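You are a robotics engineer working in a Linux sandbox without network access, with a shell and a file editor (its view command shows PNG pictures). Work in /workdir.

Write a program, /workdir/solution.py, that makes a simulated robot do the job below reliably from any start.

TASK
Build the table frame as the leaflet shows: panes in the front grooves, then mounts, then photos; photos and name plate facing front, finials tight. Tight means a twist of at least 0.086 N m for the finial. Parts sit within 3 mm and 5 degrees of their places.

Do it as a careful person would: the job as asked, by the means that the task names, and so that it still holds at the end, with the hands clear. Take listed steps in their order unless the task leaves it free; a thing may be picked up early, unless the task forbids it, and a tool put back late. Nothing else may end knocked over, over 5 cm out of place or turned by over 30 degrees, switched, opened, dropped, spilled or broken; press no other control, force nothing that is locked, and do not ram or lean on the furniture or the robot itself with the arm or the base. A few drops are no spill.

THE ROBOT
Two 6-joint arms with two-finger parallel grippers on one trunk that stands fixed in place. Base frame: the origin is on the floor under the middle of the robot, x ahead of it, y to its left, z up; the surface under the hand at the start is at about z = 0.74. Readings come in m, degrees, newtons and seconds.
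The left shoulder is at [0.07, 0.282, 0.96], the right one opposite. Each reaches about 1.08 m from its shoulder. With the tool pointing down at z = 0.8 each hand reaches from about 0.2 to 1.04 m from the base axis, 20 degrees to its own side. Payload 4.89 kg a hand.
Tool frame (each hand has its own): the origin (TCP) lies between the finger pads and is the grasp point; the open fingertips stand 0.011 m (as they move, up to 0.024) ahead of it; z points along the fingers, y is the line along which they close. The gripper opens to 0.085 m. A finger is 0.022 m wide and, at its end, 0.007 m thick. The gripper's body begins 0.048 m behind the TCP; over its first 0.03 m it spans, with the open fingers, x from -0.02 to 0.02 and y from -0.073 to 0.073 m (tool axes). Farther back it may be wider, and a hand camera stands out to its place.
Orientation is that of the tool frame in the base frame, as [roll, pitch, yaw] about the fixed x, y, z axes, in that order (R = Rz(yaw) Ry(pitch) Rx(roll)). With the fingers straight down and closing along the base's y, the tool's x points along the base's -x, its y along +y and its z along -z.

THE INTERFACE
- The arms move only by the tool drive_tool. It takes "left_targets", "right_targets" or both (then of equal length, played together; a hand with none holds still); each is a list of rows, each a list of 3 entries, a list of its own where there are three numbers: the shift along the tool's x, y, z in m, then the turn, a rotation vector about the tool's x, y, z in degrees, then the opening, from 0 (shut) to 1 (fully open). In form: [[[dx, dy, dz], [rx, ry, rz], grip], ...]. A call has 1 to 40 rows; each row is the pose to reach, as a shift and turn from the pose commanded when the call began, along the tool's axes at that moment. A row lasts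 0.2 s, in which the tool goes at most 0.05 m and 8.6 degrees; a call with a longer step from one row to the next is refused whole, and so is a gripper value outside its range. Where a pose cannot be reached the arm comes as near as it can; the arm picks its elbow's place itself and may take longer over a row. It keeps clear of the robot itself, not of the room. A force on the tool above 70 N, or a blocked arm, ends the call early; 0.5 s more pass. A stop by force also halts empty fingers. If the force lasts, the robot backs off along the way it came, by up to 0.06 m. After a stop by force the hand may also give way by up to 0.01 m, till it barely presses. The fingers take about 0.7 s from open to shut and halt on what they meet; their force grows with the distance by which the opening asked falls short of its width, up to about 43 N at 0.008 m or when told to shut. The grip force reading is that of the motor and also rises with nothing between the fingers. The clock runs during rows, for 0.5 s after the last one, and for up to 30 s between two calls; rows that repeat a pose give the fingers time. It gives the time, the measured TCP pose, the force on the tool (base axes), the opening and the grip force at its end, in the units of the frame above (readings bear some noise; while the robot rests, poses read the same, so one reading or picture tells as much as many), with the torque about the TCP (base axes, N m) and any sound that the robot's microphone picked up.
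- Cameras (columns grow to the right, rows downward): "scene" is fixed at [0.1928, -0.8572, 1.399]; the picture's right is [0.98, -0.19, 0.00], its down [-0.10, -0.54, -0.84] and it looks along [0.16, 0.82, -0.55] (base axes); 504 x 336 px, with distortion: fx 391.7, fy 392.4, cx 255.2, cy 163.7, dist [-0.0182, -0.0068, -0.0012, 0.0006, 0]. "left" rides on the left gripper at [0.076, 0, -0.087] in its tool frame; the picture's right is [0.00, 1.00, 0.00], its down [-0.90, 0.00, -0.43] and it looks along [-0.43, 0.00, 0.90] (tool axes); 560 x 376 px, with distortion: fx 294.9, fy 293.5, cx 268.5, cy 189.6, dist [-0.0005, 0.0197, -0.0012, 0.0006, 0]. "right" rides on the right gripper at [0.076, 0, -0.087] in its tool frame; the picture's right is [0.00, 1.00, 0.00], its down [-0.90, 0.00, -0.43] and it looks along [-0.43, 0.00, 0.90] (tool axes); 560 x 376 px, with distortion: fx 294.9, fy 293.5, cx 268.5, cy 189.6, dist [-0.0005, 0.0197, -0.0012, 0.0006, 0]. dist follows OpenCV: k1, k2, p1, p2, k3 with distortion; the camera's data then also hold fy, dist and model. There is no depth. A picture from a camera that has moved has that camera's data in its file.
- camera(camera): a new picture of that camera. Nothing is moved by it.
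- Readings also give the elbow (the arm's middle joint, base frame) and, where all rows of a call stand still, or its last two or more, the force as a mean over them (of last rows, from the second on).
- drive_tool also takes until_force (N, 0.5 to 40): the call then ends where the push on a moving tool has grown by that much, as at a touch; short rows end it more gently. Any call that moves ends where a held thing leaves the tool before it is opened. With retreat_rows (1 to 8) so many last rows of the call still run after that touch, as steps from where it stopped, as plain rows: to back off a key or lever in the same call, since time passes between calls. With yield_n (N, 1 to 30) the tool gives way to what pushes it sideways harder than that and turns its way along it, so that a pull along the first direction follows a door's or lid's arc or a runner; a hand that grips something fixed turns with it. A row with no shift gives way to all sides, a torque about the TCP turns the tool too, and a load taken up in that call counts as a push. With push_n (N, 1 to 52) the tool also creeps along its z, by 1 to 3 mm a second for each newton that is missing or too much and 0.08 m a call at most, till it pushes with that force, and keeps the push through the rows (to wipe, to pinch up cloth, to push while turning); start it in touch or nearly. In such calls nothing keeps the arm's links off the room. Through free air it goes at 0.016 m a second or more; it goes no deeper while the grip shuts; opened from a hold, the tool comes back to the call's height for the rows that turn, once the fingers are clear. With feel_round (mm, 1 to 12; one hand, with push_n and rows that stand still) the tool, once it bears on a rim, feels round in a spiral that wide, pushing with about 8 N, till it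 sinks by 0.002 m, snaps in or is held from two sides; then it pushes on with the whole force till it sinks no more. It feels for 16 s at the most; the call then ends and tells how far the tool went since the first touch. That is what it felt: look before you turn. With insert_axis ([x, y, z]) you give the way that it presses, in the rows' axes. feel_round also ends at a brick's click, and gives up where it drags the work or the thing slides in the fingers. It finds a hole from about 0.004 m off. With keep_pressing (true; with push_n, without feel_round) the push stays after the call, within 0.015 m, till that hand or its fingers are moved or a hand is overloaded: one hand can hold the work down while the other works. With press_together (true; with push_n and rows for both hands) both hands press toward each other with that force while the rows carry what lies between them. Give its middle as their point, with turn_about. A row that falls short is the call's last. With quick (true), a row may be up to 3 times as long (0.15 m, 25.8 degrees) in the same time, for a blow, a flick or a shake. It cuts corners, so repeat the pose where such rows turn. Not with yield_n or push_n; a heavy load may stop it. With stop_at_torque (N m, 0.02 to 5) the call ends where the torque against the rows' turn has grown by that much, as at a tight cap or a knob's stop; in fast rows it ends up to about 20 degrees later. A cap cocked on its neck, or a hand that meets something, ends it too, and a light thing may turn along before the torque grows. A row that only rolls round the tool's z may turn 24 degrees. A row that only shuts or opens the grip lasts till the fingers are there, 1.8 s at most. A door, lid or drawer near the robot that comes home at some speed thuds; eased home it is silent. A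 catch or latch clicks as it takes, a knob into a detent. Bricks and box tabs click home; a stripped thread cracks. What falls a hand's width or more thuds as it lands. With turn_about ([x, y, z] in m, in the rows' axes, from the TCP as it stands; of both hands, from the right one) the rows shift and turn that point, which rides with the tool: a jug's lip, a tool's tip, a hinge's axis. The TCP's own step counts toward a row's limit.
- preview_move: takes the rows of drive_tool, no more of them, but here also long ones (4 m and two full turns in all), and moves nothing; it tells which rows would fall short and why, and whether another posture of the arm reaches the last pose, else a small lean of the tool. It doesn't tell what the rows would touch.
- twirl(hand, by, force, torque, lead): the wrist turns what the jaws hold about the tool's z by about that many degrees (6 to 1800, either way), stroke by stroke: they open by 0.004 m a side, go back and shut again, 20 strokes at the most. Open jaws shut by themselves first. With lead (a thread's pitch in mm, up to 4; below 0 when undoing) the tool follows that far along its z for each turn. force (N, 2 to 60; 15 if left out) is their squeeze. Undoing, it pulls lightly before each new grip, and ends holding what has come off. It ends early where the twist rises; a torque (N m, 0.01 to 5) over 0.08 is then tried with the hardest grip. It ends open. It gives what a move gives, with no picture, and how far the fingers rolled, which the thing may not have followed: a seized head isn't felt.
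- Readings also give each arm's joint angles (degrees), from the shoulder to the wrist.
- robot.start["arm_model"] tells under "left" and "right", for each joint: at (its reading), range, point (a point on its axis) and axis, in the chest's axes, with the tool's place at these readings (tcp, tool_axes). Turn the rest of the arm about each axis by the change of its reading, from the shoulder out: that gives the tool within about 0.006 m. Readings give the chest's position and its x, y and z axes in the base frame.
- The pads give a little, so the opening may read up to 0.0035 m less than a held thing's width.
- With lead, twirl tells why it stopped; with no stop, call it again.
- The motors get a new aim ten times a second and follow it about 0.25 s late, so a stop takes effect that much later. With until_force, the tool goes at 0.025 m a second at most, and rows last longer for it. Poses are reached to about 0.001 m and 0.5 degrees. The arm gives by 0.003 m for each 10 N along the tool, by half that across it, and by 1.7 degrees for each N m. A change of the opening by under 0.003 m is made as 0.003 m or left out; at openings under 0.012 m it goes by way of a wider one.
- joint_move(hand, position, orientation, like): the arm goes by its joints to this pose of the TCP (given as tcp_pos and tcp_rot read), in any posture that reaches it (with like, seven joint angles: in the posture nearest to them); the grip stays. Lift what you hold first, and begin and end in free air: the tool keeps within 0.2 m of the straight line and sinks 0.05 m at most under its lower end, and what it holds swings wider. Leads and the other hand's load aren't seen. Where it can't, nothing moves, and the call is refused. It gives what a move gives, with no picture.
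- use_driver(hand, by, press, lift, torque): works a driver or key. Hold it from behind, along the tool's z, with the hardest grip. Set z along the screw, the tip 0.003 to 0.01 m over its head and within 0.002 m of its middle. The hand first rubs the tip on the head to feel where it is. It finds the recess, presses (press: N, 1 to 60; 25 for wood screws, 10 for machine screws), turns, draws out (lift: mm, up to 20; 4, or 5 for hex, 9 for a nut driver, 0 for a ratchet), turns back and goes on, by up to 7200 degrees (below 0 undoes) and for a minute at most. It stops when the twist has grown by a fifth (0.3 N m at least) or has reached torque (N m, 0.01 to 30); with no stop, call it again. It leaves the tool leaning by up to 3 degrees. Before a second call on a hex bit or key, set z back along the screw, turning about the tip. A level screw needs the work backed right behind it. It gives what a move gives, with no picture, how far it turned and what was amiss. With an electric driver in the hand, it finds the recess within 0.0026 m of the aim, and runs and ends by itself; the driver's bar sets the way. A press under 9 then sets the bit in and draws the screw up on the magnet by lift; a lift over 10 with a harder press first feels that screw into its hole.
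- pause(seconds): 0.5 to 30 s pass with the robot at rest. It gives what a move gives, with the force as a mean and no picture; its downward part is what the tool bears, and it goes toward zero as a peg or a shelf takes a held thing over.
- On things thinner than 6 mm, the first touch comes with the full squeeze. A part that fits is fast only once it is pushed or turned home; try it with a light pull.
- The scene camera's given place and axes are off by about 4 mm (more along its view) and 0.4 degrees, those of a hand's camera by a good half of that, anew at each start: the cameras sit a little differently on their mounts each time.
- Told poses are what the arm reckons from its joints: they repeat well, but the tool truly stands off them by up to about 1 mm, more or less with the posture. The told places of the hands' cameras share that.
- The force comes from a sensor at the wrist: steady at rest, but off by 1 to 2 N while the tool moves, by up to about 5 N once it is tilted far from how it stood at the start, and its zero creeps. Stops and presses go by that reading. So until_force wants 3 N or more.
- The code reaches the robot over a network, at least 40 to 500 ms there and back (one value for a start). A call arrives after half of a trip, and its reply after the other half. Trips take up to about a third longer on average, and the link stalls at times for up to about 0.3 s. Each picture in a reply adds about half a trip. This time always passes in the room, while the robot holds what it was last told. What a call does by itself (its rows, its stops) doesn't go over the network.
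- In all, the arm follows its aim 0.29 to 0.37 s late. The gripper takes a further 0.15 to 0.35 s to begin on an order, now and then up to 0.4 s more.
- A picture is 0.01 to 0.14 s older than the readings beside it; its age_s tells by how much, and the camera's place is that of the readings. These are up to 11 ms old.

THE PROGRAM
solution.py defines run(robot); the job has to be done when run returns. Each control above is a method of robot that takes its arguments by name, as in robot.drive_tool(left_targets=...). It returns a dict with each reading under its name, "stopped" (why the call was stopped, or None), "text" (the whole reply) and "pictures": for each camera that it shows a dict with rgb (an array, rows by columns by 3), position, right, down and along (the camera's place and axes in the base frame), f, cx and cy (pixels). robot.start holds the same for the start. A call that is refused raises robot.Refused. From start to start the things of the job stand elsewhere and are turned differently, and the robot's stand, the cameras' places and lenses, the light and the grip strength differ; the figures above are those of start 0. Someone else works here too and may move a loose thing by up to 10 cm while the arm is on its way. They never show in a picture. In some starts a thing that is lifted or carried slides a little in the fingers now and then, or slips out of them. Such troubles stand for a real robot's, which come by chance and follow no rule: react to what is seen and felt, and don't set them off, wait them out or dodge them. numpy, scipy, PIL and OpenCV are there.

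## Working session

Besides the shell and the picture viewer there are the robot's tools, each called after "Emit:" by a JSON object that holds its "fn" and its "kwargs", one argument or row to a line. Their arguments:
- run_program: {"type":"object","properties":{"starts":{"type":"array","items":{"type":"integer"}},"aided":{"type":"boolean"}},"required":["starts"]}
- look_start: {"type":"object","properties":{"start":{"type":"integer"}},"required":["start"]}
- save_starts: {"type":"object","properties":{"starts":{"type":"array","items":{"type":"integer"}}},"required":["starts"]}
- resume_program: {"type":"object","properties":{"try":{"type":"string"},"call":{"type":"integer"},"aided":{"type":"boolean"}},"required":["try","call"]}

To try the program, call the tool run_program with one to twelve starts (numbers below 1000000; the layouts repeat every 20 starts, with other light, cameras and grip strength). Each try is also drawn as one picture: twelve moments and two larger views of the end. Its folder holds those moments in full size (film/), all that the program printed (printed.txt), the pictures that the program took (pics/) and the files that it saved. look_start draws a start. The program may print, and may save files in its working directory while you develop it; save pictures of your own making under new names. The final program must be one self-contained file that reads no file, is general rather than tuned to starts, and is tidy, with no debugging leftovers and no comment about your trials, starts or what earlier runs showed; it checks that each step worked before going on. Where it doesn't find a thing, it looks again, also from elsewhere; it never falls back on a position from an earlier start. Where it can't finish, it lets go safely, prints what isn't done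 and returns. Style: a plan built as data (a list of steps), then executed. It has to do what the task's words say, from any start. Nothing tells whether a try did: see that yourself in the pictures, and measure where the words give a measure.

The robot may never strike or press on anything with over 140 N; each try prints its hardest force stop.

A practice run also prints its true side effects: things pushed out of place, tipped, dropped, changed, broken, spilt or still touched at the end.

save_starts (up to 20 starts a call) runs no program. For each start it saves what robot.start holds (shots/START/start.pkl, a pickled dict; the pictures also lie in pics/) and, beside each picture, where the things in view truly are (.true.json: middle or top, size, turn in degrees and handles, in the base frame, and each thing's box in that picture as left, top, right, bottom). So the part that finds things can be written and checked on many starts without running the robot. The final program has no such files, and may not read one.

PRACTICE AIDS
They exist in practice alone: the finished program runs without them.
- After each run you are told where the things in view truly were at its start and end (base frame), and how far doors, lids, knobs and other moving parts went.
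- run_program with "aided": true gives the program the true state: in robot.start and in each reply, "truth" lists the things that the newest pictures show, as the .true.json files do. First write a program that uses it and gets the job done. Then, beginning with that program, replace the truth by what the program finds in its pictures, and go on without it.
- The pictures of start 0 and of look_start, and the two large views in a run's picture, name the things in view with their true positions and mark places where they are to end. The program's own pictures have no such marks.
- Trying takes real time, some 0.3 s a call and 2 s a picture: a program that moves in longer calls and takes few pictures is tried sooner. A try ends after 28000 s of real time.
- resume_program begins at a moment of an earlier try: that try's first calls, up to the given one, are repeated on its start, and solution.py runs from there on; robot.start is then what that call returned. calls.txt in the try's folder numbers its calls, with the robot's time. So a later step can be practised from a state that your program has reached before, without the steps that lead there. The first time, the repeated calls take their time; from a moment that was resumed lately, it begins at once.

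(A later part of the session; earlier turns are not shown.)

```bash
cd /workdir && ls runs | tail -5 && diff -r dev/src_v9 src | head -300
```

```text
035_start237
035_start238
035_start239
036_start235
037_start235
diff -r dev/src_v9/e_cell.py src/e_cell.py
159a160,185
>     def shifted_base(self, pictures):
>         """The pose at which the base shows clearly better than where it was, or None."""
>         here = fit(pictures, [self.base], {self.base: spread(0.001, 0.001)}, reaches=(0.8,))[self.base]
>         tried = [(max(here + 0.12, 0.5), None)]
>         for guess in filter(None, (self.base.pose, find_board(pictures, 80, 360, self.level(0)))):
>             base = Body("base", self.base.shape, guess)
>             search(base, pictures, grid(x=(8, 2), y=(8, 2), yaw=(1.5, 0.5)), blur=1.5)
>             tried.append((refine(base, pictures, reach=2, yaw=1), base.pose))
>         print("  mat", round(here, 2), [(round(s, 2), st(self.base.pose.step_to(p))[[0, 1, 2, 5]]) for s, p in tried[1:]])  #D
>         return max(tried, key=lambda pair: pair[0])[1]
> 
>     def look_round(self, views, x=0.0, y=0.0):
>         """A tour after something has gone amiss. The mat lies loose, and may have shifted with all that is on it."""
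>         pictures = self.tour(views, x, y)
>         pose = self.shifted_base(pictures[1] + pictures[-1])
>         if not pose:
>             return pictures
>         change = pose @ self.base.pose.inverse()
>         for body in self.known + self.fallen:
>             body.pose = change @ body.pose
>         for part in self.loose + self.fallen:
>             part.home = change @ part.home
>         for picture in self.first_pictures:
>             picture.told = change @ picture.told
>         raise Trouble("the mat has shifted")
> 
163c189
<         pictures = self.tour(ROUND_VIEWS, np.clip(x, -100, 60), np.clip(y, -420, 420))
---
>         pictures = self.look_round(ROUND_VIEWS, np.clip(x, -100, 60), np.clip(y, -420, 420))
228c254
<                 self.note(finder(self.tour(views)))
---
>                 self.note(finder(self.look_round(views)))
diff -r dev/src_v9/f_handle.py src/f_handle.py
158c158,159
<     """Poses that take the hand to over the target, rising only where it or its load would come too close."""
---
>     """Poses that take the hand to over the target, rising only where it or its load would come too close.
>     A post gets more room below, since it can slide a long way in the fingers and still be held."""
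159a161,162
>     if arm.load.name.endswith("post"):
>         load = np.vstack([load, load + mm(0, 0, 16)])
175c178,179
<     """Bring the load to this pose, passing over everything. What would bounce and roll far is kept low."""
---
>     """Bring the load to this pose, passing over everything. What would bounce and roll far is kept low.
>     The way down is felt, in case the load hangs lower than it was taken."""
183,184c187,191
<         height = 0.0
<     arm.go(target, height)
---
>         arm.go(way[-1])
>     else:
>         arm.go(target.shifted(mm(0, 0, 15)), height)
>     if arm.move(target, step=5, until_force=6):
>         arm.shift(z=12)
215c222
<     lengthways = (grid(y=(110, 1)), 0.03) if part.name == "rail" else (grid(z=(30, 1)), 0.08)
---
>     lengthways = (grid(y=(110, 1)), 0.03) if part.name == "rail" else (grid(z=(33, 1)), 0.08)
diff -r dev/src_v9/y_plan.py src/y_plan.py
22c22
<     seat, tries_with_load = seat_for(cell, step.kind, step.place), 0
---
>     tries_with_load = 0
23a24
>         seat = seat_for(cell, step.kind, step.place)
```

```bash
cd /workdir && wc -l src/*.py && cat src/0_head.py src/a_vision.py src/b_kit.py
```

```text
     8 src/0_head.py
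   468 src/a_vision.py
   185 src/b_kit.py
   186 src/c_arm.py
   348 src/d_find.py
   257 src/e_cell.py
   298 src/f_handle.py
   304 src/g_recover.py
   122 src/h_steps.py
    52 src/y_plan.py
    14 src/z_run.py
  2242 total
"""Build the table frame for three photos, in the leaflet's order: posts, photos (back grooves), mounts
(middle grooves), panes (front grooves), top rail, finials and name plate.

The hand cameras find the base and the parts by laying edge models of them on the pictures. One hand carries a
part while the other watches it; it is felt into its seat, let go and checked there. A part that slips or is
moved is looked for again, picked up as it lies and passed from hand to hand till it is the right way round.
The steps are the list PLAN at the end of the file.
"""
import contextlib
import copy
import functools
import itertools
from collections import namedtuple

import cv2
import numpy as np
from scipy import ndimage
from scipy.spatial import cKDTree
from scipy.spatial.distance import cdist
from scipy.spatial.transform import Rotation

MM = 0.001
DEG = np.pi / 180
EX, EY, EZ = np.eye(3)


# ---------------------------------------------------------------- geometry

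def turn(axis, degrees):
    return Rotation.from_rotvec(np.multiply(axis, degrees * DEG)).as_matrix()


def rotvec(R):
    return Rotation.from_matrix(R).as_rotvec()


def unit(v):
    return v / np.maximum(np.linalg.norm(v, axis=-1, keepdims=True), 1e-12)


def angle_between(a, b):
    return np.arccos(np.clip(a @ b, -1, 1)) / DEG


def swing(a, b):
    """The shortest turn that takes the direction a to the direction b."""
    return turn(unit(np.cross(a, b)), angle_between(a, b))


def mm(*values):
    return np.array(values, float) * MM


class Pose:
    """A place p and an orientation R; a @ b chains two poses, a(points) maps points."""

    def __init__(self, p=(0, 0, 0), R=None):
        self.p = np.array(p, float)
        self.R = np.eye(3) if R is None else np.array(R, float)

    def __matmul__(self, other):
        return Pose(self(other.p), self.R @ other.R)

    def __call__(self, points):
        return np.asarray(points, float) @ self.R.T + self.p

    def inverse(self):
        return Pose(-self.R.T @ self.p, self.R.T)

    def shifted(self, shift):
        return Pose(self.p + shift, self.R)

    def at_height(self, z):
        return Pose([*self.p[:2], z], self.R)

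    def nudged(self, step):
        """Shifted and turned by six small numbers, given along its own axes."""
        return self @ Pose(step[:3], Rotation.from_rotvec(step[3:]).as_matrix())

    def step_to(self, other):
        relative = self.inverse() @ other
        return np.concatenate([relative.p, rotvec(relative.R)])

    def own_steps(self, steps):
        """Steps of the frame that this pose is given in, as steps along its own axes."""
        shifts = steps[:, :3] + Rotation.from_rotvec(steps[:, 3:]).apply(self.p) - self.p
        return np.c_[shifts @ self.R, steps[:, 3:] @ self.R]

    @property
    def yaw(self):
        return np.arctan2(self.R[1, 0], self.R[0, 0]) / DEG

    @property
    def tilt(self):
        return angle_between(self.R[:, 2], EZ)

    def near(self, other, shift, angle):
        step = self.step_to(other)
        return np.linalg.norm(step[:3]) < shift * MM and np.linalg.norm(step[3:]) < angle * DEG


def spread(shift, angle):
    """Six standard deviations, from millimetres and degrees."""
    return np.concatenate([np.broadcast_to(shift, 3) * MM, np.broadcast_to(angle, 3) * DEG])


class Shape:
    """Points along the edges of a thing, and the blocks that it is made of (built in mm)."""

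    def __init__(self, clear=False):
        self.clear = clear
        self.points = np.zeros((0, 3))
        self.tangents = np.zeros((0, 3))
        self.blocks = np.zeros((0, 2, 3))

    def add(self, points, tangents):
        self.points = np.vstack([self.points, points * MM])
        self.tangents = np.vstack([self.tangents, np.broadcast_to(tangents, points.shape)])
        return self

    def line(self, a, b, gap):
        a, b = np.array(a, float), np.array(b, float)
        count = max(1, round(np.linalg.norm(b - a) / gap))
        return self.add(a + np.outer((np.arange(count) + 0.5) / count, b - a), unit(b - a))

    def loop(self, corners, gap):
        for a, b in zip(corners, corners[1:] + corners[:1]):
            self.line(a, b, gap)
        return self

    def rectangle(self, x, y, z, half_x, half_y, gap):
        signs = ((-1, -1), (1, -1), (1, 1), (-1, 1))
        return self.loop([(x + i * half_x, y + j * half_y, z) for i, j in signs], gap)

    def circle(self, centre, radius, count):
        angles = np.arange(count) * 2 * np.pi / count
        spokes = np.outer(np.cos(angles), EX) + np.outer(np.sin(angles), EY)
        return self.add(np.array(centre) + radius * spokes, np.cross(EZ, spokes))

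    def prism(self, outline, low, high, gap, upright_gap):
        for z in (low, high):
            self.loop([(x, y, z) for x, y in outline], gap)
        for x, y in outline:
            self.line((x, y, low), (x, y, high), upright_gap)
        return self

    def block(self, low, high):
        self.blocks = np.concatenate([self.blocks, np.sort([low, high], axis=0)[None] * MM])
        return self

    def box(self, half_x, half_y, low, high, gap):
        outline = [(-half_x, -half_y), (half_x, -half_y), (half_x, half_y), (-half_x, half_y)]
        return self.prism(outline, low, high, gap, gap)

    def solid_box(self, half_x, half_y, low, high, gap):
        return self.box(half_x, half_y, low, high, gap).block((-half_x, -half_y, low), (half_x, half_y, high))

    def bulk(self):
        """Points all over its surface."""
        faces = [self.points]
        for low, high in self.blocks:
            ticks = [np.linspace(a, b, int((b - a) / (5 * MM)) + 2) for a, b in zip(low, high)]
            points = np.stack(np.meshgrid(*ticks), axis=-1).reshape(-1, 3)
            faces.append(points[((points == low) | (points == high)).any(axis=1)])
        return np.vstack(faces)

    def distance(self, points):
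        """From its blocks to the nearest of the points."""
        outside = np.maximum(self.blocks[:, :1] - points, points - self.blocks[:, 1:]).clip(0)
        return np.sqrt((outside * outside).sum(axis=-1).min(initial=1))

    def depth(self, points):
        """How far the deepest of the points lies within its blocks."""
        return np.minimum(points - self.blocks[:, :1], self.blocks[:, 1:] - points).min(axis=-1).max(initial=-1)

    def edges(self, eye):
        return self.points, self.tangents

    def hides(self, eye, points):
        """Which points lie behind a block as seen from eye (all in the shape's axes)."""
        if self.clear or not len(self.blocks):
            return np.zeros(len(points), bool)
        rays = points - eye
        rays[np.abs(rays) < 1e-9] = 1e-9
        shrunk = self.blocks + np.array([[0.03 * MM], [-0.03 * MM]])
        reach = (shrunk[:, :, None, :] - eye) / rays
        enter, leave = reach.min(axis=1).max(axis=2), reach.max(axis=1).min(axis=2)
        return ((enter < leave) & (enter < 1) & (leave > 0)).any(axis=0)


class TurnedShape(Shape):
    """A solid of revolution about z from its profile [(z, radius), ...]; its only edge is its outline."""

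    def __init__(self, profile):
        super().__init__()
        self.profile = np.array(profile, float) * MM
        corners = np.vstack([(self.profile[0, 0], 0), self.profile])
        slopes = np.arctan2(*np.diff(corners, axis=0).T[::-1])
        rings = []
        for i, (a, b) in enumerate(zip(corners[1:], corners[2:])):
            rings += [(*a, slope) for slope in np.arange(slopes[i], slopes[i + 1], -8 * DEG)]
            rings += [(*(a + t * (b - a)), slopes[i + 1]) for t in np.arange(0, 1, MM / np.linalg.norm(b - a))]
        z, radius, slope = np.array(rings).T[:, :, None, None]
        angles = np.arange(0, 360, 6) * DEG
        spokes = np.outer(np.cos(angles), EX) + np.outer(np.sin(angles), EY)
        self.skin = z * EZ + radius * spokes
        self.normals = np.cos(slope) * spokes - np.sin(slope) * EZ
        self.points = self.skin[::3, ::4].reshape(-1, 3)

    def edges(self, eye):
        facing = ((eye - self.skin) * self.normals).sum(axis=-1) > 0
        rim = facing != np.roll(facing, 1, axis=1)
        rim[1:] |= facing[1:] != facing[:-1]
        points, normals = self.skin[rim], self.normals[rim]
        path = points + np.arange(1, 25, 2)[:, None, None] * MM * unit(eye - points)
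        radius = np.interp(path[..., 2], *self.profile.T, left=0, right=0)
        free = (np.linalg.norm(path[..., :2], axis=-1) > radius - 0.3 * MM).all(axis=0)
        return points[free], unit(np.cross(normals, eye - points))[free]


class Body:
    def __init__(self, name, shape, pose):
        self.name, self.shape, self.pose = name, shape, pose

    @property
    def bulk(self):
        return self.pose(self.shape.bulk)

    def own(self, points):
        """The points in its own axes."""
        return self.pose.inverse()(points)


# ---------------------------------------------------------------- pictures

class Picture:
    """One picture of a hand camera. mount.pose corrects its told place, slack the arm's own error."""

    def __init__(self, data, mount, screens=()):
        axes = np.array([data["right"], data["down"], data["along"]], float).T
        self.told = Pose(data["position"], Rotation.from_matrix(axes).as_matrix())
        self.mount, self.screens = mount, list(screens)
        self.slack = Body("slack", None, Pose())
        self.focal = np.array([data["f"], data.get("fy", data["f"])])
        self.centre = np.array([data["cx"], data["cy"]])
        self.dist = np.array(data.get("dist", np.zeros(5)), float)
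        self.rgb = np.array(data["rgb"], np.uint8)
        self.size = np.array(self.rgb.shape[1::-1])

    def layers(self):
        """Its brightness and two tints."""
        red, green, blue = cv2.split(np.float32(self.rgb))
        light = 0.3 * red + 0.59 * green + 0.11 * blue
        tints = [cv2.GaussianBlur(t, (0, 0), 0.7) for t in (0.8 * (red - green), 0.5 * (blue - light))]
        return [cv2.GaussianBlur(light, (0, 0), 0.5), *tints]

    @functools.lru_cache(20)
    def splines(self):
        return [ndimage.spline_filter(layer, output=np.float32) for layer in self.layers()]

    @functools.lru_cache(14)
    def slopes(self, blur):
        """How steeply the blurred layers rise along the rows and along the columns."""
        layers, offsets = cv2.merge(self.layers()), np.arange(-7, 8)
        bell = cv2.getGaussianKernel(len(offsets), blur).ravel()
        ramp = bell * offsets / blur ** 2 * np.hypot(blur, 1)
        return cv2.sepFilter2D(layers, -1, ramp, bell), cv2.sepFilter2D(layers, -1, bell, ramp)

    @property
    def pose(self):
        return self.told @ self.mount.pose @ self.slack.pose

    @property
    def drift(self):
        """What takes a told pose of the hand to its true one."""
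        return self.pose @ (self.told @ self.mount.pose).inverse()

    def project(self, points):
        local = self.pose.inverse()(points)
        depth = np.maximum(local[..., 2], 1e-3)
        x, y = np.clip(local[..., 0] / depth, -3, 3), np.clip(local[..., 1] / depth, -3, 3)
        k1, k2, p1, p2, k3 = self.dist
        r = np.minimum(x * x + y * y, 2.0)
        gain = 1 + r * (k1 + r * (k2 + r * k3))
        bent = np.stack([x * gain + 2 * p1 * x * y + p2 * (r + 2 * x * x),
                         y * gain + 2 * p2 * x * y + p1 * (r + 2 * y * y)], axis=-1)
        return bent * self.focal + self.centre

    def segments(self):
        """Its straight edges, each as the two rays to its ends."""
        detector, found = cv2.createLineSegmentDetector(), [np.zeros((0, 1, 4))]
        light, *tints = self.layers()
        for layer in (light, *(2 * t + 128 for t in tints)):
            lines = detector.detect(layer.clip(0, 255).astype(np.uint8))[0]
            found += [] if lines is None else [lines]
        ends = np.vstack(found).reshape(-1, 2, 2)
        ends = ends[np.linalg.norm(ends[:, 1] - ends[:, 0], axis=1) > 15]
        plain = cv2.undistortPoints(((ends - self.centre) / self.focal).reshape(-1, 1, 2), np.eye(3), self.dist)
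        return unit(np.dstack([plain.reshape(-1, 2, 2), np.ones((len(ends), 2))]) @ self.pose.R.T)

    def inside(self, pixels, border=3):
        return ((pixels > border) & (pixels < self.size - 1 - border)).all(axis=-1)

    def sees(self, points, others=()):
        seen = self.inside(self.project(points))
        eye = self.pose.p
        for body in [*self.screens, *others]:
            seen[seen] = ~body.shape.hides(body.own(eye), body.own(points[seen]))
        return seen

    def colours(self, points):
        pixels = np.clip(np.rint(self.project(points)).astype(int), 0, self.size - 1)
        return self.rgb[pixels[..., 1], pixels[..., 0]].astype(float)

    def edge_samples(self, body, others=()):
        """The body's edge points in view (own axes), with the picture's unit normals to the edges."""
        points, tangents = body.shape.edges(body.own(self.pose.p))
        seen = self.sees(body.pose(points), [body] + [b for b in others if b is not body])
        points, tangents = points[seen], tangents[seen]
        along = self.project(body.pose(points + MM * tangents)) - self.project(body.pose(points))
        long_enough = np.linalg.norm(along, axis=1) > 0.15
        return points[long_enough], unit(along[long_enough])[:, ::-1] * (1, -1)

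    def edge_pixels(self, bodies, others):
        """Where the edge points of these bodies show, with the normals to the edges."""
        samples = [(body, *self.edge_samples(body, others)) for body in bodies]
        return (np.vstack([self.project(body.pose(points)) for body, points, _ in samples]),
                np.vstack([normals for _, _, normals in samples]))

    def edge_strength(self, pixels, normals, blur):
        """From 0 to 1: how clearly an edge with these normals runs through these pixels (a table of them)."""
        by_x, by_y = (cv2.remap(slope, np.float32(pixels), None, cv2.INTER_LINEAR) for slope in self.slopes(blur))
        nx, ny = np.float32(normals[..., :1]), np.float32(normals[..., 1:])
        across = np.linalg.norm(by_x * nx + by_y * ny, axis=-1)
        along = np.linalg.norm(by_x * ny - by_y * nx, axis=-1)
        clear = np.maximum(across - along, 0)
        return clear / (clear + 5) * self.inside(pixels, 1)

    def nearest_edges(self, pixels, normals, reach):
        """How far along each normal the likeliest edge lies (pixels), and its strength from 0 to 1."""
        offsets = np.arange(-np.ceil(2 * reach) - 1.5, np.ceil(2 * reach) + 1.6, 0.5)
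        tangents = normals[:, ::-1] * (1, -1)
        grid = (pixels[:, None, None] + offsets[None, :, None, None] * normals[:, None, None]
                + np.array([-1.0, 0.0, 1.0])[None, None, :, None] * tangents[:, None, None])
< truncated lines 358-360 >
...xis=-1)
        before, here, after = slope[:, :-2], slope[:, 1:-1], slope[:, 2:]
        offsets = offsets[2:-2]
        merit = ((here >= before) & (here > after)) * here / (here + 10) * np.exp(-0.5 * (offsets / reach) ** 2)
        pick = np.arange(len(pixels)), merit.argmax(axis=1)
        a, b, c = before[pick], here[pick], after[pick]
        fraction = np.clip(0.5 * (a - c) / np.minimum(a - 2 * b + c, -1e-6), -0.5, 0.5)
        return offsets[pick[1]] + 0.5 * fraction, (merit[pick] > 0) * b * b / (b * b + 16)


def edge_scores(pictures, points, tangents, blur):
    """For each row of a table of edge points: how clearly these edges show in the pictures, from 0 to 1."""
    total, views = np.zeros(len(points)), np.zeros(len(points))
    tangents = np.broadcast_to(tangents, points.shape)
    for picture in pictures:
        seen = np.flatnonzero(picture.sees(points.mean(axis=1)))
        for rows in np.array_split(seen, points[seen].size // 200000 + 1) if len(seen) else []:
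            pixels = picture.project(points[rows])
            normals = unit(picture.project(points[rows] + MM * tangents[rows]) - pixels)[..., ::-1] * (1, -1)
            total[rows] += picture.edge_strength(pixels, normals, blur).mean(axis=1)
            views[rows] += picture.inside(pixels, 1).mean(axis=1)
    return total / (views + 0.5)


def line_scores(pictures, lines):
    spans = lines[:, 1:] - lines[:, :1]
    return edge_scores(pictures, lines[:, :1] + np.linspace(0.1, 0.9, 6)[:, None] * spans, unit(spans), 0.8)


def space_lines(pictures):
    """For each straight edge in the pictures, the line in space (two ends) that they agree on best."""
    segments, lines = [picture.segments() for picture in pictures], []
    for picture, own in zip(pictures, segments):
        eye, sources, guesses = picture.pose.p, [], []
        for other, theirs in zip(pictures, segments):
            normals, width = np.cross(theirs[:, 0], theirs[:, 1]), (theirs[:, 0] * theirs[:, 1]).sum(axis=1)
            depths = ((normals @ (other.pose.p - eye)) / (own @ normals.T + 1e-12)).transpose(0, 2, 1)
            mine, their = np.nonzero(((depths > 0.08) & (depths < 0.8)).all(axis=2))
            ends = eye + own[mine] * depths[mine, their, :, None]
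            toward = unit(ends.mean(axis=1, keepdims=True) - other.pose.p)
            overlap = ((toward * theirs[their]).sum(axis=-1) > width[their, None]).all(axis=1)
            sources.append(mine[overlap])
            guesses.append(ends[overlap])
        sources, guesses = np.concatenate(sources), np.vstack(guesses)
        order = np.argsort(-line_scores(pictures, guesses))
        lines.append(guesses[order[np.unique(sources[order], return_index=True)[1]]])
    return np.vstack(lines)


def search(body, pictures, steps, others=(), blur=1.0):
    """Move the body by that one of the steps (rows of six, own axes) where its edges show best."""
    turns = Rotation.from_rotvec(steps[:, 3:]).as_matrix()
    score, count = np.zeros(len(steps)), 0
    for picture in pictures:
        points, normals = picture.edge_samples(body, others)
        if not len(points):
            continue
        stride = len(points) // 250 + 1
        for part in np.array_split(np.arange(len(steps)), len(steps) // 300 + 1):
            moved = points[::stride] @ turns[part].transpose(0, 2, 1) + steps[part, None, :3]
            strength = picture.edge_strength(picture.project(body.pose(moved)), normals[::stride], blur)
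            score[part] += stride * strength.sum(axis=1)
        count += len(points)
    if count:
        body.pose = body.pose.nudged(steps[score.argmax()])
    return score.max() / max(count, 1)


def grid(**ranges):
    """All steps within +-reach at the given spacing: x, y, z in mm and roll, pitch, yaw in degrees."""
    axes = []
    for name, scale in zip(("x", "y", "z", "roll", "pitch", "yaw"), spread(1, 1)):
        reach, spacing = ranges.get(name, (0, 1))
        count = round(reach / spacing)
        axes.append(np.arange(-count, count + 1) * spacing * scale)
    return np.array(list(itertools.product(*axes)))


def fit(pictures, bodies, free, others=(), reaches=(2.5, 1.8, 1.2, 0.9, 0.8)):
    """Lay the bodies' edges on those in the pictures by robust least squares.

    free maps whatever may move (bodies, camera mounts, slacks) to its six standard deviations.
    Returns for each body the share of its edge points in view that found an edge."""
    column = {body: 6 * i for i, body in enumerate(free)}
    start = {body: body.pose for body in free}
    prior = np.concatenate(list(free.values())) ** -2.0
    share = {}
    for reach in reaches:
        matrix = np.diag(prior)
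        vector = -prior * np.concatenate([start[body].step_to(body.pose) for body in free])
        tally = {body: np.zeros(2) for body in bodies}
        for picture, body in itertools.product(pictures, bodies):
            points, normals = picture.edge_samples(body, [*bodies, *others])
            if not len(points):
                continue
            world = body.pose(points)
            offset, strength = picture.nearest_edges(picture.project(world), normals, reach)
            tally[body] += (strength * (np.abs(offset) < 0.9)).sum(), len(points)
            weight = strength / (1 + (offset / (0.6 * reach)) ** 2) ** 2 / 0.6 ** 2
            local = picture.pose.inverse()(world)
            pull = normals * picture.focal / local[:, 2:]
            pull = np.c_[pull, -(pull * local[:, :2]).sum(axis=1) / local[:, 2]]
            own = pull @ picture.pose.R.T @ body.pose.R
            by_camera = -np.c_[pull, np.cross(local, pull)]
            rows = np.zeros((len(points), len(prior)))
            for mover, block in ((body, np.c_[own, np.cross(points, own)]),
                                 (picture.mount, by_camera), (picture.slack, by_camera)):
                if mover in column:
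                    rows[:, column[mover]:column[mover] + 6] = block
            matrix += rows.T @ (rows * weight[:, None])
            vector += rows.T @ (weight * offset)
        steps = np.linalg.solve(matrix, vector)
        for body, first in column.items():
            body.pose = body.pose.nudged(steps[first:first + 6])
        share = {body: found / max(total, 20) for body, (found, total) in tally.items()}
    return share


def settle(body, pictures, freedom, others, searches):
    """Fit a body where it is thought to be. Each of the searches (steps, margin) counts only if it
    fits better by its margin, since close edges are easily taken for one another."""
    start, tried = body.pose, []
    for steps, margin in [(grid(), 0), *searches]:
        body.pose = start
        search(body, pictures, steps, others, blur=0.8)
        share = fit(pictures, [body], {body: freedom}, others, reaches=(1.2, 0.9, 0.8))[body]
        tried.append((share - margin, share, body.pose))
    _, share, body.pose = max(tried, key=lambda result: result[0])
    return share


# ---------------------------------------------------------------- the kit (mm; x to the back, y to the left)

BASE_HEIGHT = 30
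POST_PITCH, POST_DEPTH, POST_HEIGHT, TENON, STUD = 101.2, 22.4, 128, 20, 18
GROOVE_PITCH = 6.6
SHEET_WIDTH, SHEET_HEIGHT, BORDER = 88.9, 127, 14
RAIL_WIDTH, RAIL_LENGTH, RAIL_HEIGHT = 26, 336, 12
SLOT_X, SLOT_DEPTH, SLOT_LEAN, PLATE_WIDTH, PLATE_HEIGHT = -28, 9, 9, 70, 29.5
FINIAL_WIDTH, FINIAL_WAIST, FINIAL_HEIGHT = 21, 15.7, 26
POST_Y = [POST_PITCH * (1.5 - i) for i in range(4)]


def base_shape():
    """Origin in the middle of the top face."""
    shape = Shape().rectangle(0, 0, 0, 40, 180, 5).block((-40, -180, -BASE_HEIGHT), (40, 180, 0))
    for y in POST_Y:
        shape.rectangle(0, y, 0, 6.55, 6.55, 1.7)
    return shape.rectangle(SLOT_X, 0, 0, 1.65, 35.6, 4)


def post_shape(double):
    """Origin at the shoulder above the tenon. An end post has its grooves toward -y."""
    half = POST_DEPTH / 2
    walls = [-half] + [GROOVE_PITCH * i + side for i in (-1, 0, 1) for side in (-2, 2)] + [half]
    comb = [(-half, -10)]
    for a, b in zip(walls[1:-1:2], walls[2::2]):
        comb += [(a, -10), (a, -5), (b, -5), (b, -10)]
    comb.append((half, -10))
    back = [(-x, -y) for x, y in comb] if double else [(half, 10), (-half, 10)]
    shape = Shape().prism(comb + back, 0, POST_HEIGHT, 1.6, 6.5)
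    for a, b in zip(walls[::2], walls[1::2]):
        shape.block((a, -10, 0), (b, 10, POST_HEIGHT))
    shape.block((-half, -5, 0), (half, 5 if double else 10, POST_HEIGHT))
    shape.solid_box(6, 6, -TENON, 0, 2)
    return shape.block((-3, -3, POST_HEIGHT), (3, 3, POST_HEIGHT + STUD))


def photo_shape():
    return Shape().solid_box(1.45, SHEET_WIDTH / 2, 0, SHEET_HEIGHT, 2.5)


def pane_shape():
    return Shape(clear=True).solid_box(1.4, SHEET_WIDTH / 2, 0, SHEET_HEIGHT, 2.5)


def mount_shape():
    half, top, border = SHEET_WIDTH / 2, SHEET_HEIGHT, BORDER
    shape = Shape().box(1.4, half, 0, top, 2.5)
    for x in (-1.4, 1.4):
        shape.loop([(x, border - half, border), (x, half - border, border),
                    (x, half - border, top - border), (x, border - half, top - border)], 4)
    for side in (-1, 1):
        shape.block((-1.4, side * half, 0), (1.4, side * (half - border), top))
    return shape.block((-1.4, -half, 0), (1.4, half, border)).block((-1.4, -half, top - border), (1.4, half, top))


def rail_shape():
    shape = Shape().solid_box(RAIL_WIDTH / 2, RAIL_LENGTH / 2, 0, RAIL_HEIGHT, 4)
    for y in POST_Y:
        shape.circle((0, y, RAIL_HEIGHT), 3.8, 20)
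    return shape


def plate_shape():
    return Shape().solid_box(1, PLATE_WIDTH / 2, 0, PLATE_HEIGHT, 1.5)


def finial_shape():
    """Origin in the middle of the waist, where it is widest."""
    profile = [(0, 7.6), (8, 7.6), (12, 10.5), (19.4, 10.5), (24, 6.5), (FINIAL_HEIGHT, 0)]
    return TurnedShape([(z - FINIAL_WAIST, radius) for z, radius in profile])


SHAPES = {"end post": post_shape(False), "double post": post_shape(True), "hill photo": photo_shape(),
          "boat photo": photo_shape(), "sunset photo": photo_shape(), "mount": mount_shape(), "pane": pane_shape(),
          "rail": rail_shape(), "name plate": plate_shape(), "finial": finial_shape()}
POST_SIZE, SHEET_SIZE = (POST_DEPTH, 20, POST_HEIGHT), (2.6, SHEET_WIDTH, SHEET_HEIGHT)
SIZES = {"end post": POST_SIZE, "double post": POST_SIZE, "hill photo": SHEET_SIZE, "boat photo": SHEET_SIZE,
         "sunset photo": SHEET_SIZE, "mount": SHEET_SIZE, "pane": SHEET_SIZE,
         "rail": (RAIL_WIDTH, RAIL_LENGTH, RAIL_HEIGHT), "name plate": (2, PLATE_WIDTH, PLATE_HEIGHT),
         "finial": (FINIAL_WIDTH, FINIAL_WIDTH, 0)}


def ways_round(kind):
    """The poses, in a part's own axes, in which it fills much the same box."""
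    middle = Pose(mm(0, 0, SIZES[kind][2] / 2))
    yaws = (0, 180, 90, 270) if kind.endswith("post") else (0, 180)
    return [middle @ Pose(R=turn(EZ, yaw) @ turn(EX, roll)) @ middle.inverse() for roll in (0, 180) for yaw in yaws]


class Part(Body):
    """A part of the kit; home is where it was found. One that has fallen is astray and may lie in any way;
    sureness is then how clearly it has been seen which way round it is."""

    def __init__(self, kind, pose):
        super().__init__(kind, SHAPES[kind], pose)
        self.home, self.astray, self.sureness = pose, False, np.inf

    @property
    def middle(self):
        return self.pose(mm(0, 0, SIZES[self.name][2] / 2))

    def encloses(self, point):
        return (np.abs((point - self.middle) @ self.pose.R) < mm(*SIZES[self.name]) / 2 + 2.2 * MM).all()


def jig_shape():
    """The stops round the two ends of the base."""
    shape = Shape()
    for side in (-1, 1):
        shape.block((-48, 146 * side, -BASE_HEIGHT), (48, 174 * side, -10))
        shape.block((-34, 180 * side, -BASE_HEIGHT), (34, 188 * side, -10))
    return shape


def holder_shape(kind):
    """What a post, a sheet or the plate stands in, in that part's axes."""
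    if kind.endswith("post"):
        return Shape().block((-16, -16, -TENON), (16, 16, -2))
    inner, outer, height = (15, 33, 8) if kind == "name plate" else (22, 45, 18)
    return Shape().block((-10, inner, 0), (10, outer, height)).block((-10, -inner, 0), (10, -outer, height))


def outline_shape(half_x, half_y, low, high):
    """The few edges by which an upright thing is first looked for."""
    shape = Shape().rectangle(0, 0, high, half_x, half_y, half_y / 4)
    for x, y in itertools.product((-half_x, half_x), (-half_y, half_y)):
        shape.line((x, y, low), (x, y, high), (high - low) / 5)
    return shape


# ---------------------------------------------------------------- the gripper (mm, tool axes)

FULL_OPENING = 85
CAMERA = Pose(mm(75.6, 0, -86.55), turn(EY, -25.5) @ turn(EZ, 90))


def fingertip(opening):
    """How far the fingertips stand ahead of the TCP: they swing forward as they shut."""
    return np.sqrt(57 ** 2 - (opening / 2 - 3.5) ** 2) - 31.5 - 1.4 * (1 - opening / FULL_OPENING) + 0.9


def gripper_shape(opening):
    """What the gripper may hide in a picture."""
    tip, half = fingertip(opening), opening / 2
    shape = Shape().block((-38, -43, -300), (38, 43, -62)).block((60, -22, -125), (95, 22, -98))
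    for side in (-1, 1):
        shape.block((-12, side * (half - 0.3), tip + 1), (12, side * (half + 15), tip - 40))
        shape.block((-20, side * half, tip - 36), (20, side * (half + 35), -90))
        shape.block((-12, side * half, tip - 45), (12, side * 75, -90))
    return shape


@functools.lru_cache
def hand_shape(opening):
    """The room that the gripper and its camera take up."""
    tip, half = fingertip(opening), opening / 2
    shape = Shape().block((-38, -45, -130), (38, 45, -62))
    shape.block((38, -24, -125), (98, 24, -72)).block((-58, -24, -130), (-38, 24, -82))
    for side in (-1, 1):
        shape.block((-11, side * half, tip - 8), (11, side * (half + 7.5), tip))
        shape.block((-11, side * half, tip - 20), (11, side * (half + 12), tip - 8))
        shape.block((-14, side * half, tip - 38), (14, side * (half + 16), tip - 20))
        shape.block((-20, side * min(half, 8), -60), (20, side * min(half + 32, 73), tip - 38))
        shape.block((-20, 0, -75), (20, side * max(half + 32, 60), -45))
        shape.block((-20, 0, -100), (20, side * (64 + 0.22 * half), -62))
    return shape


def jaws_shape(opening):
    """The space between the fingers."""
    return Shape().block((-11, -opening / 2, fingertip(opening) - 38), (11, opening / 2, fingertip(opening)))


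def open_pads_shape():
    """The edges of the open fingers that their own camera sees."""
    shape = Shape()
    for side in (-1, 1):
        for x, y in ((11.2, 43.96), (11.2, 49.03), (-10.85, 42.6)):
            shape.line((x, side * y, -24), (x, side * y, 6), 2)
        shape.line((-7, side * 42.6, 10.9), (7, side * 42.6, 10.9), 2)
        shape.line((11.2, side * 45, -26.7), (11.2, side * 48.6, -26.7), 1)
    return shape
```

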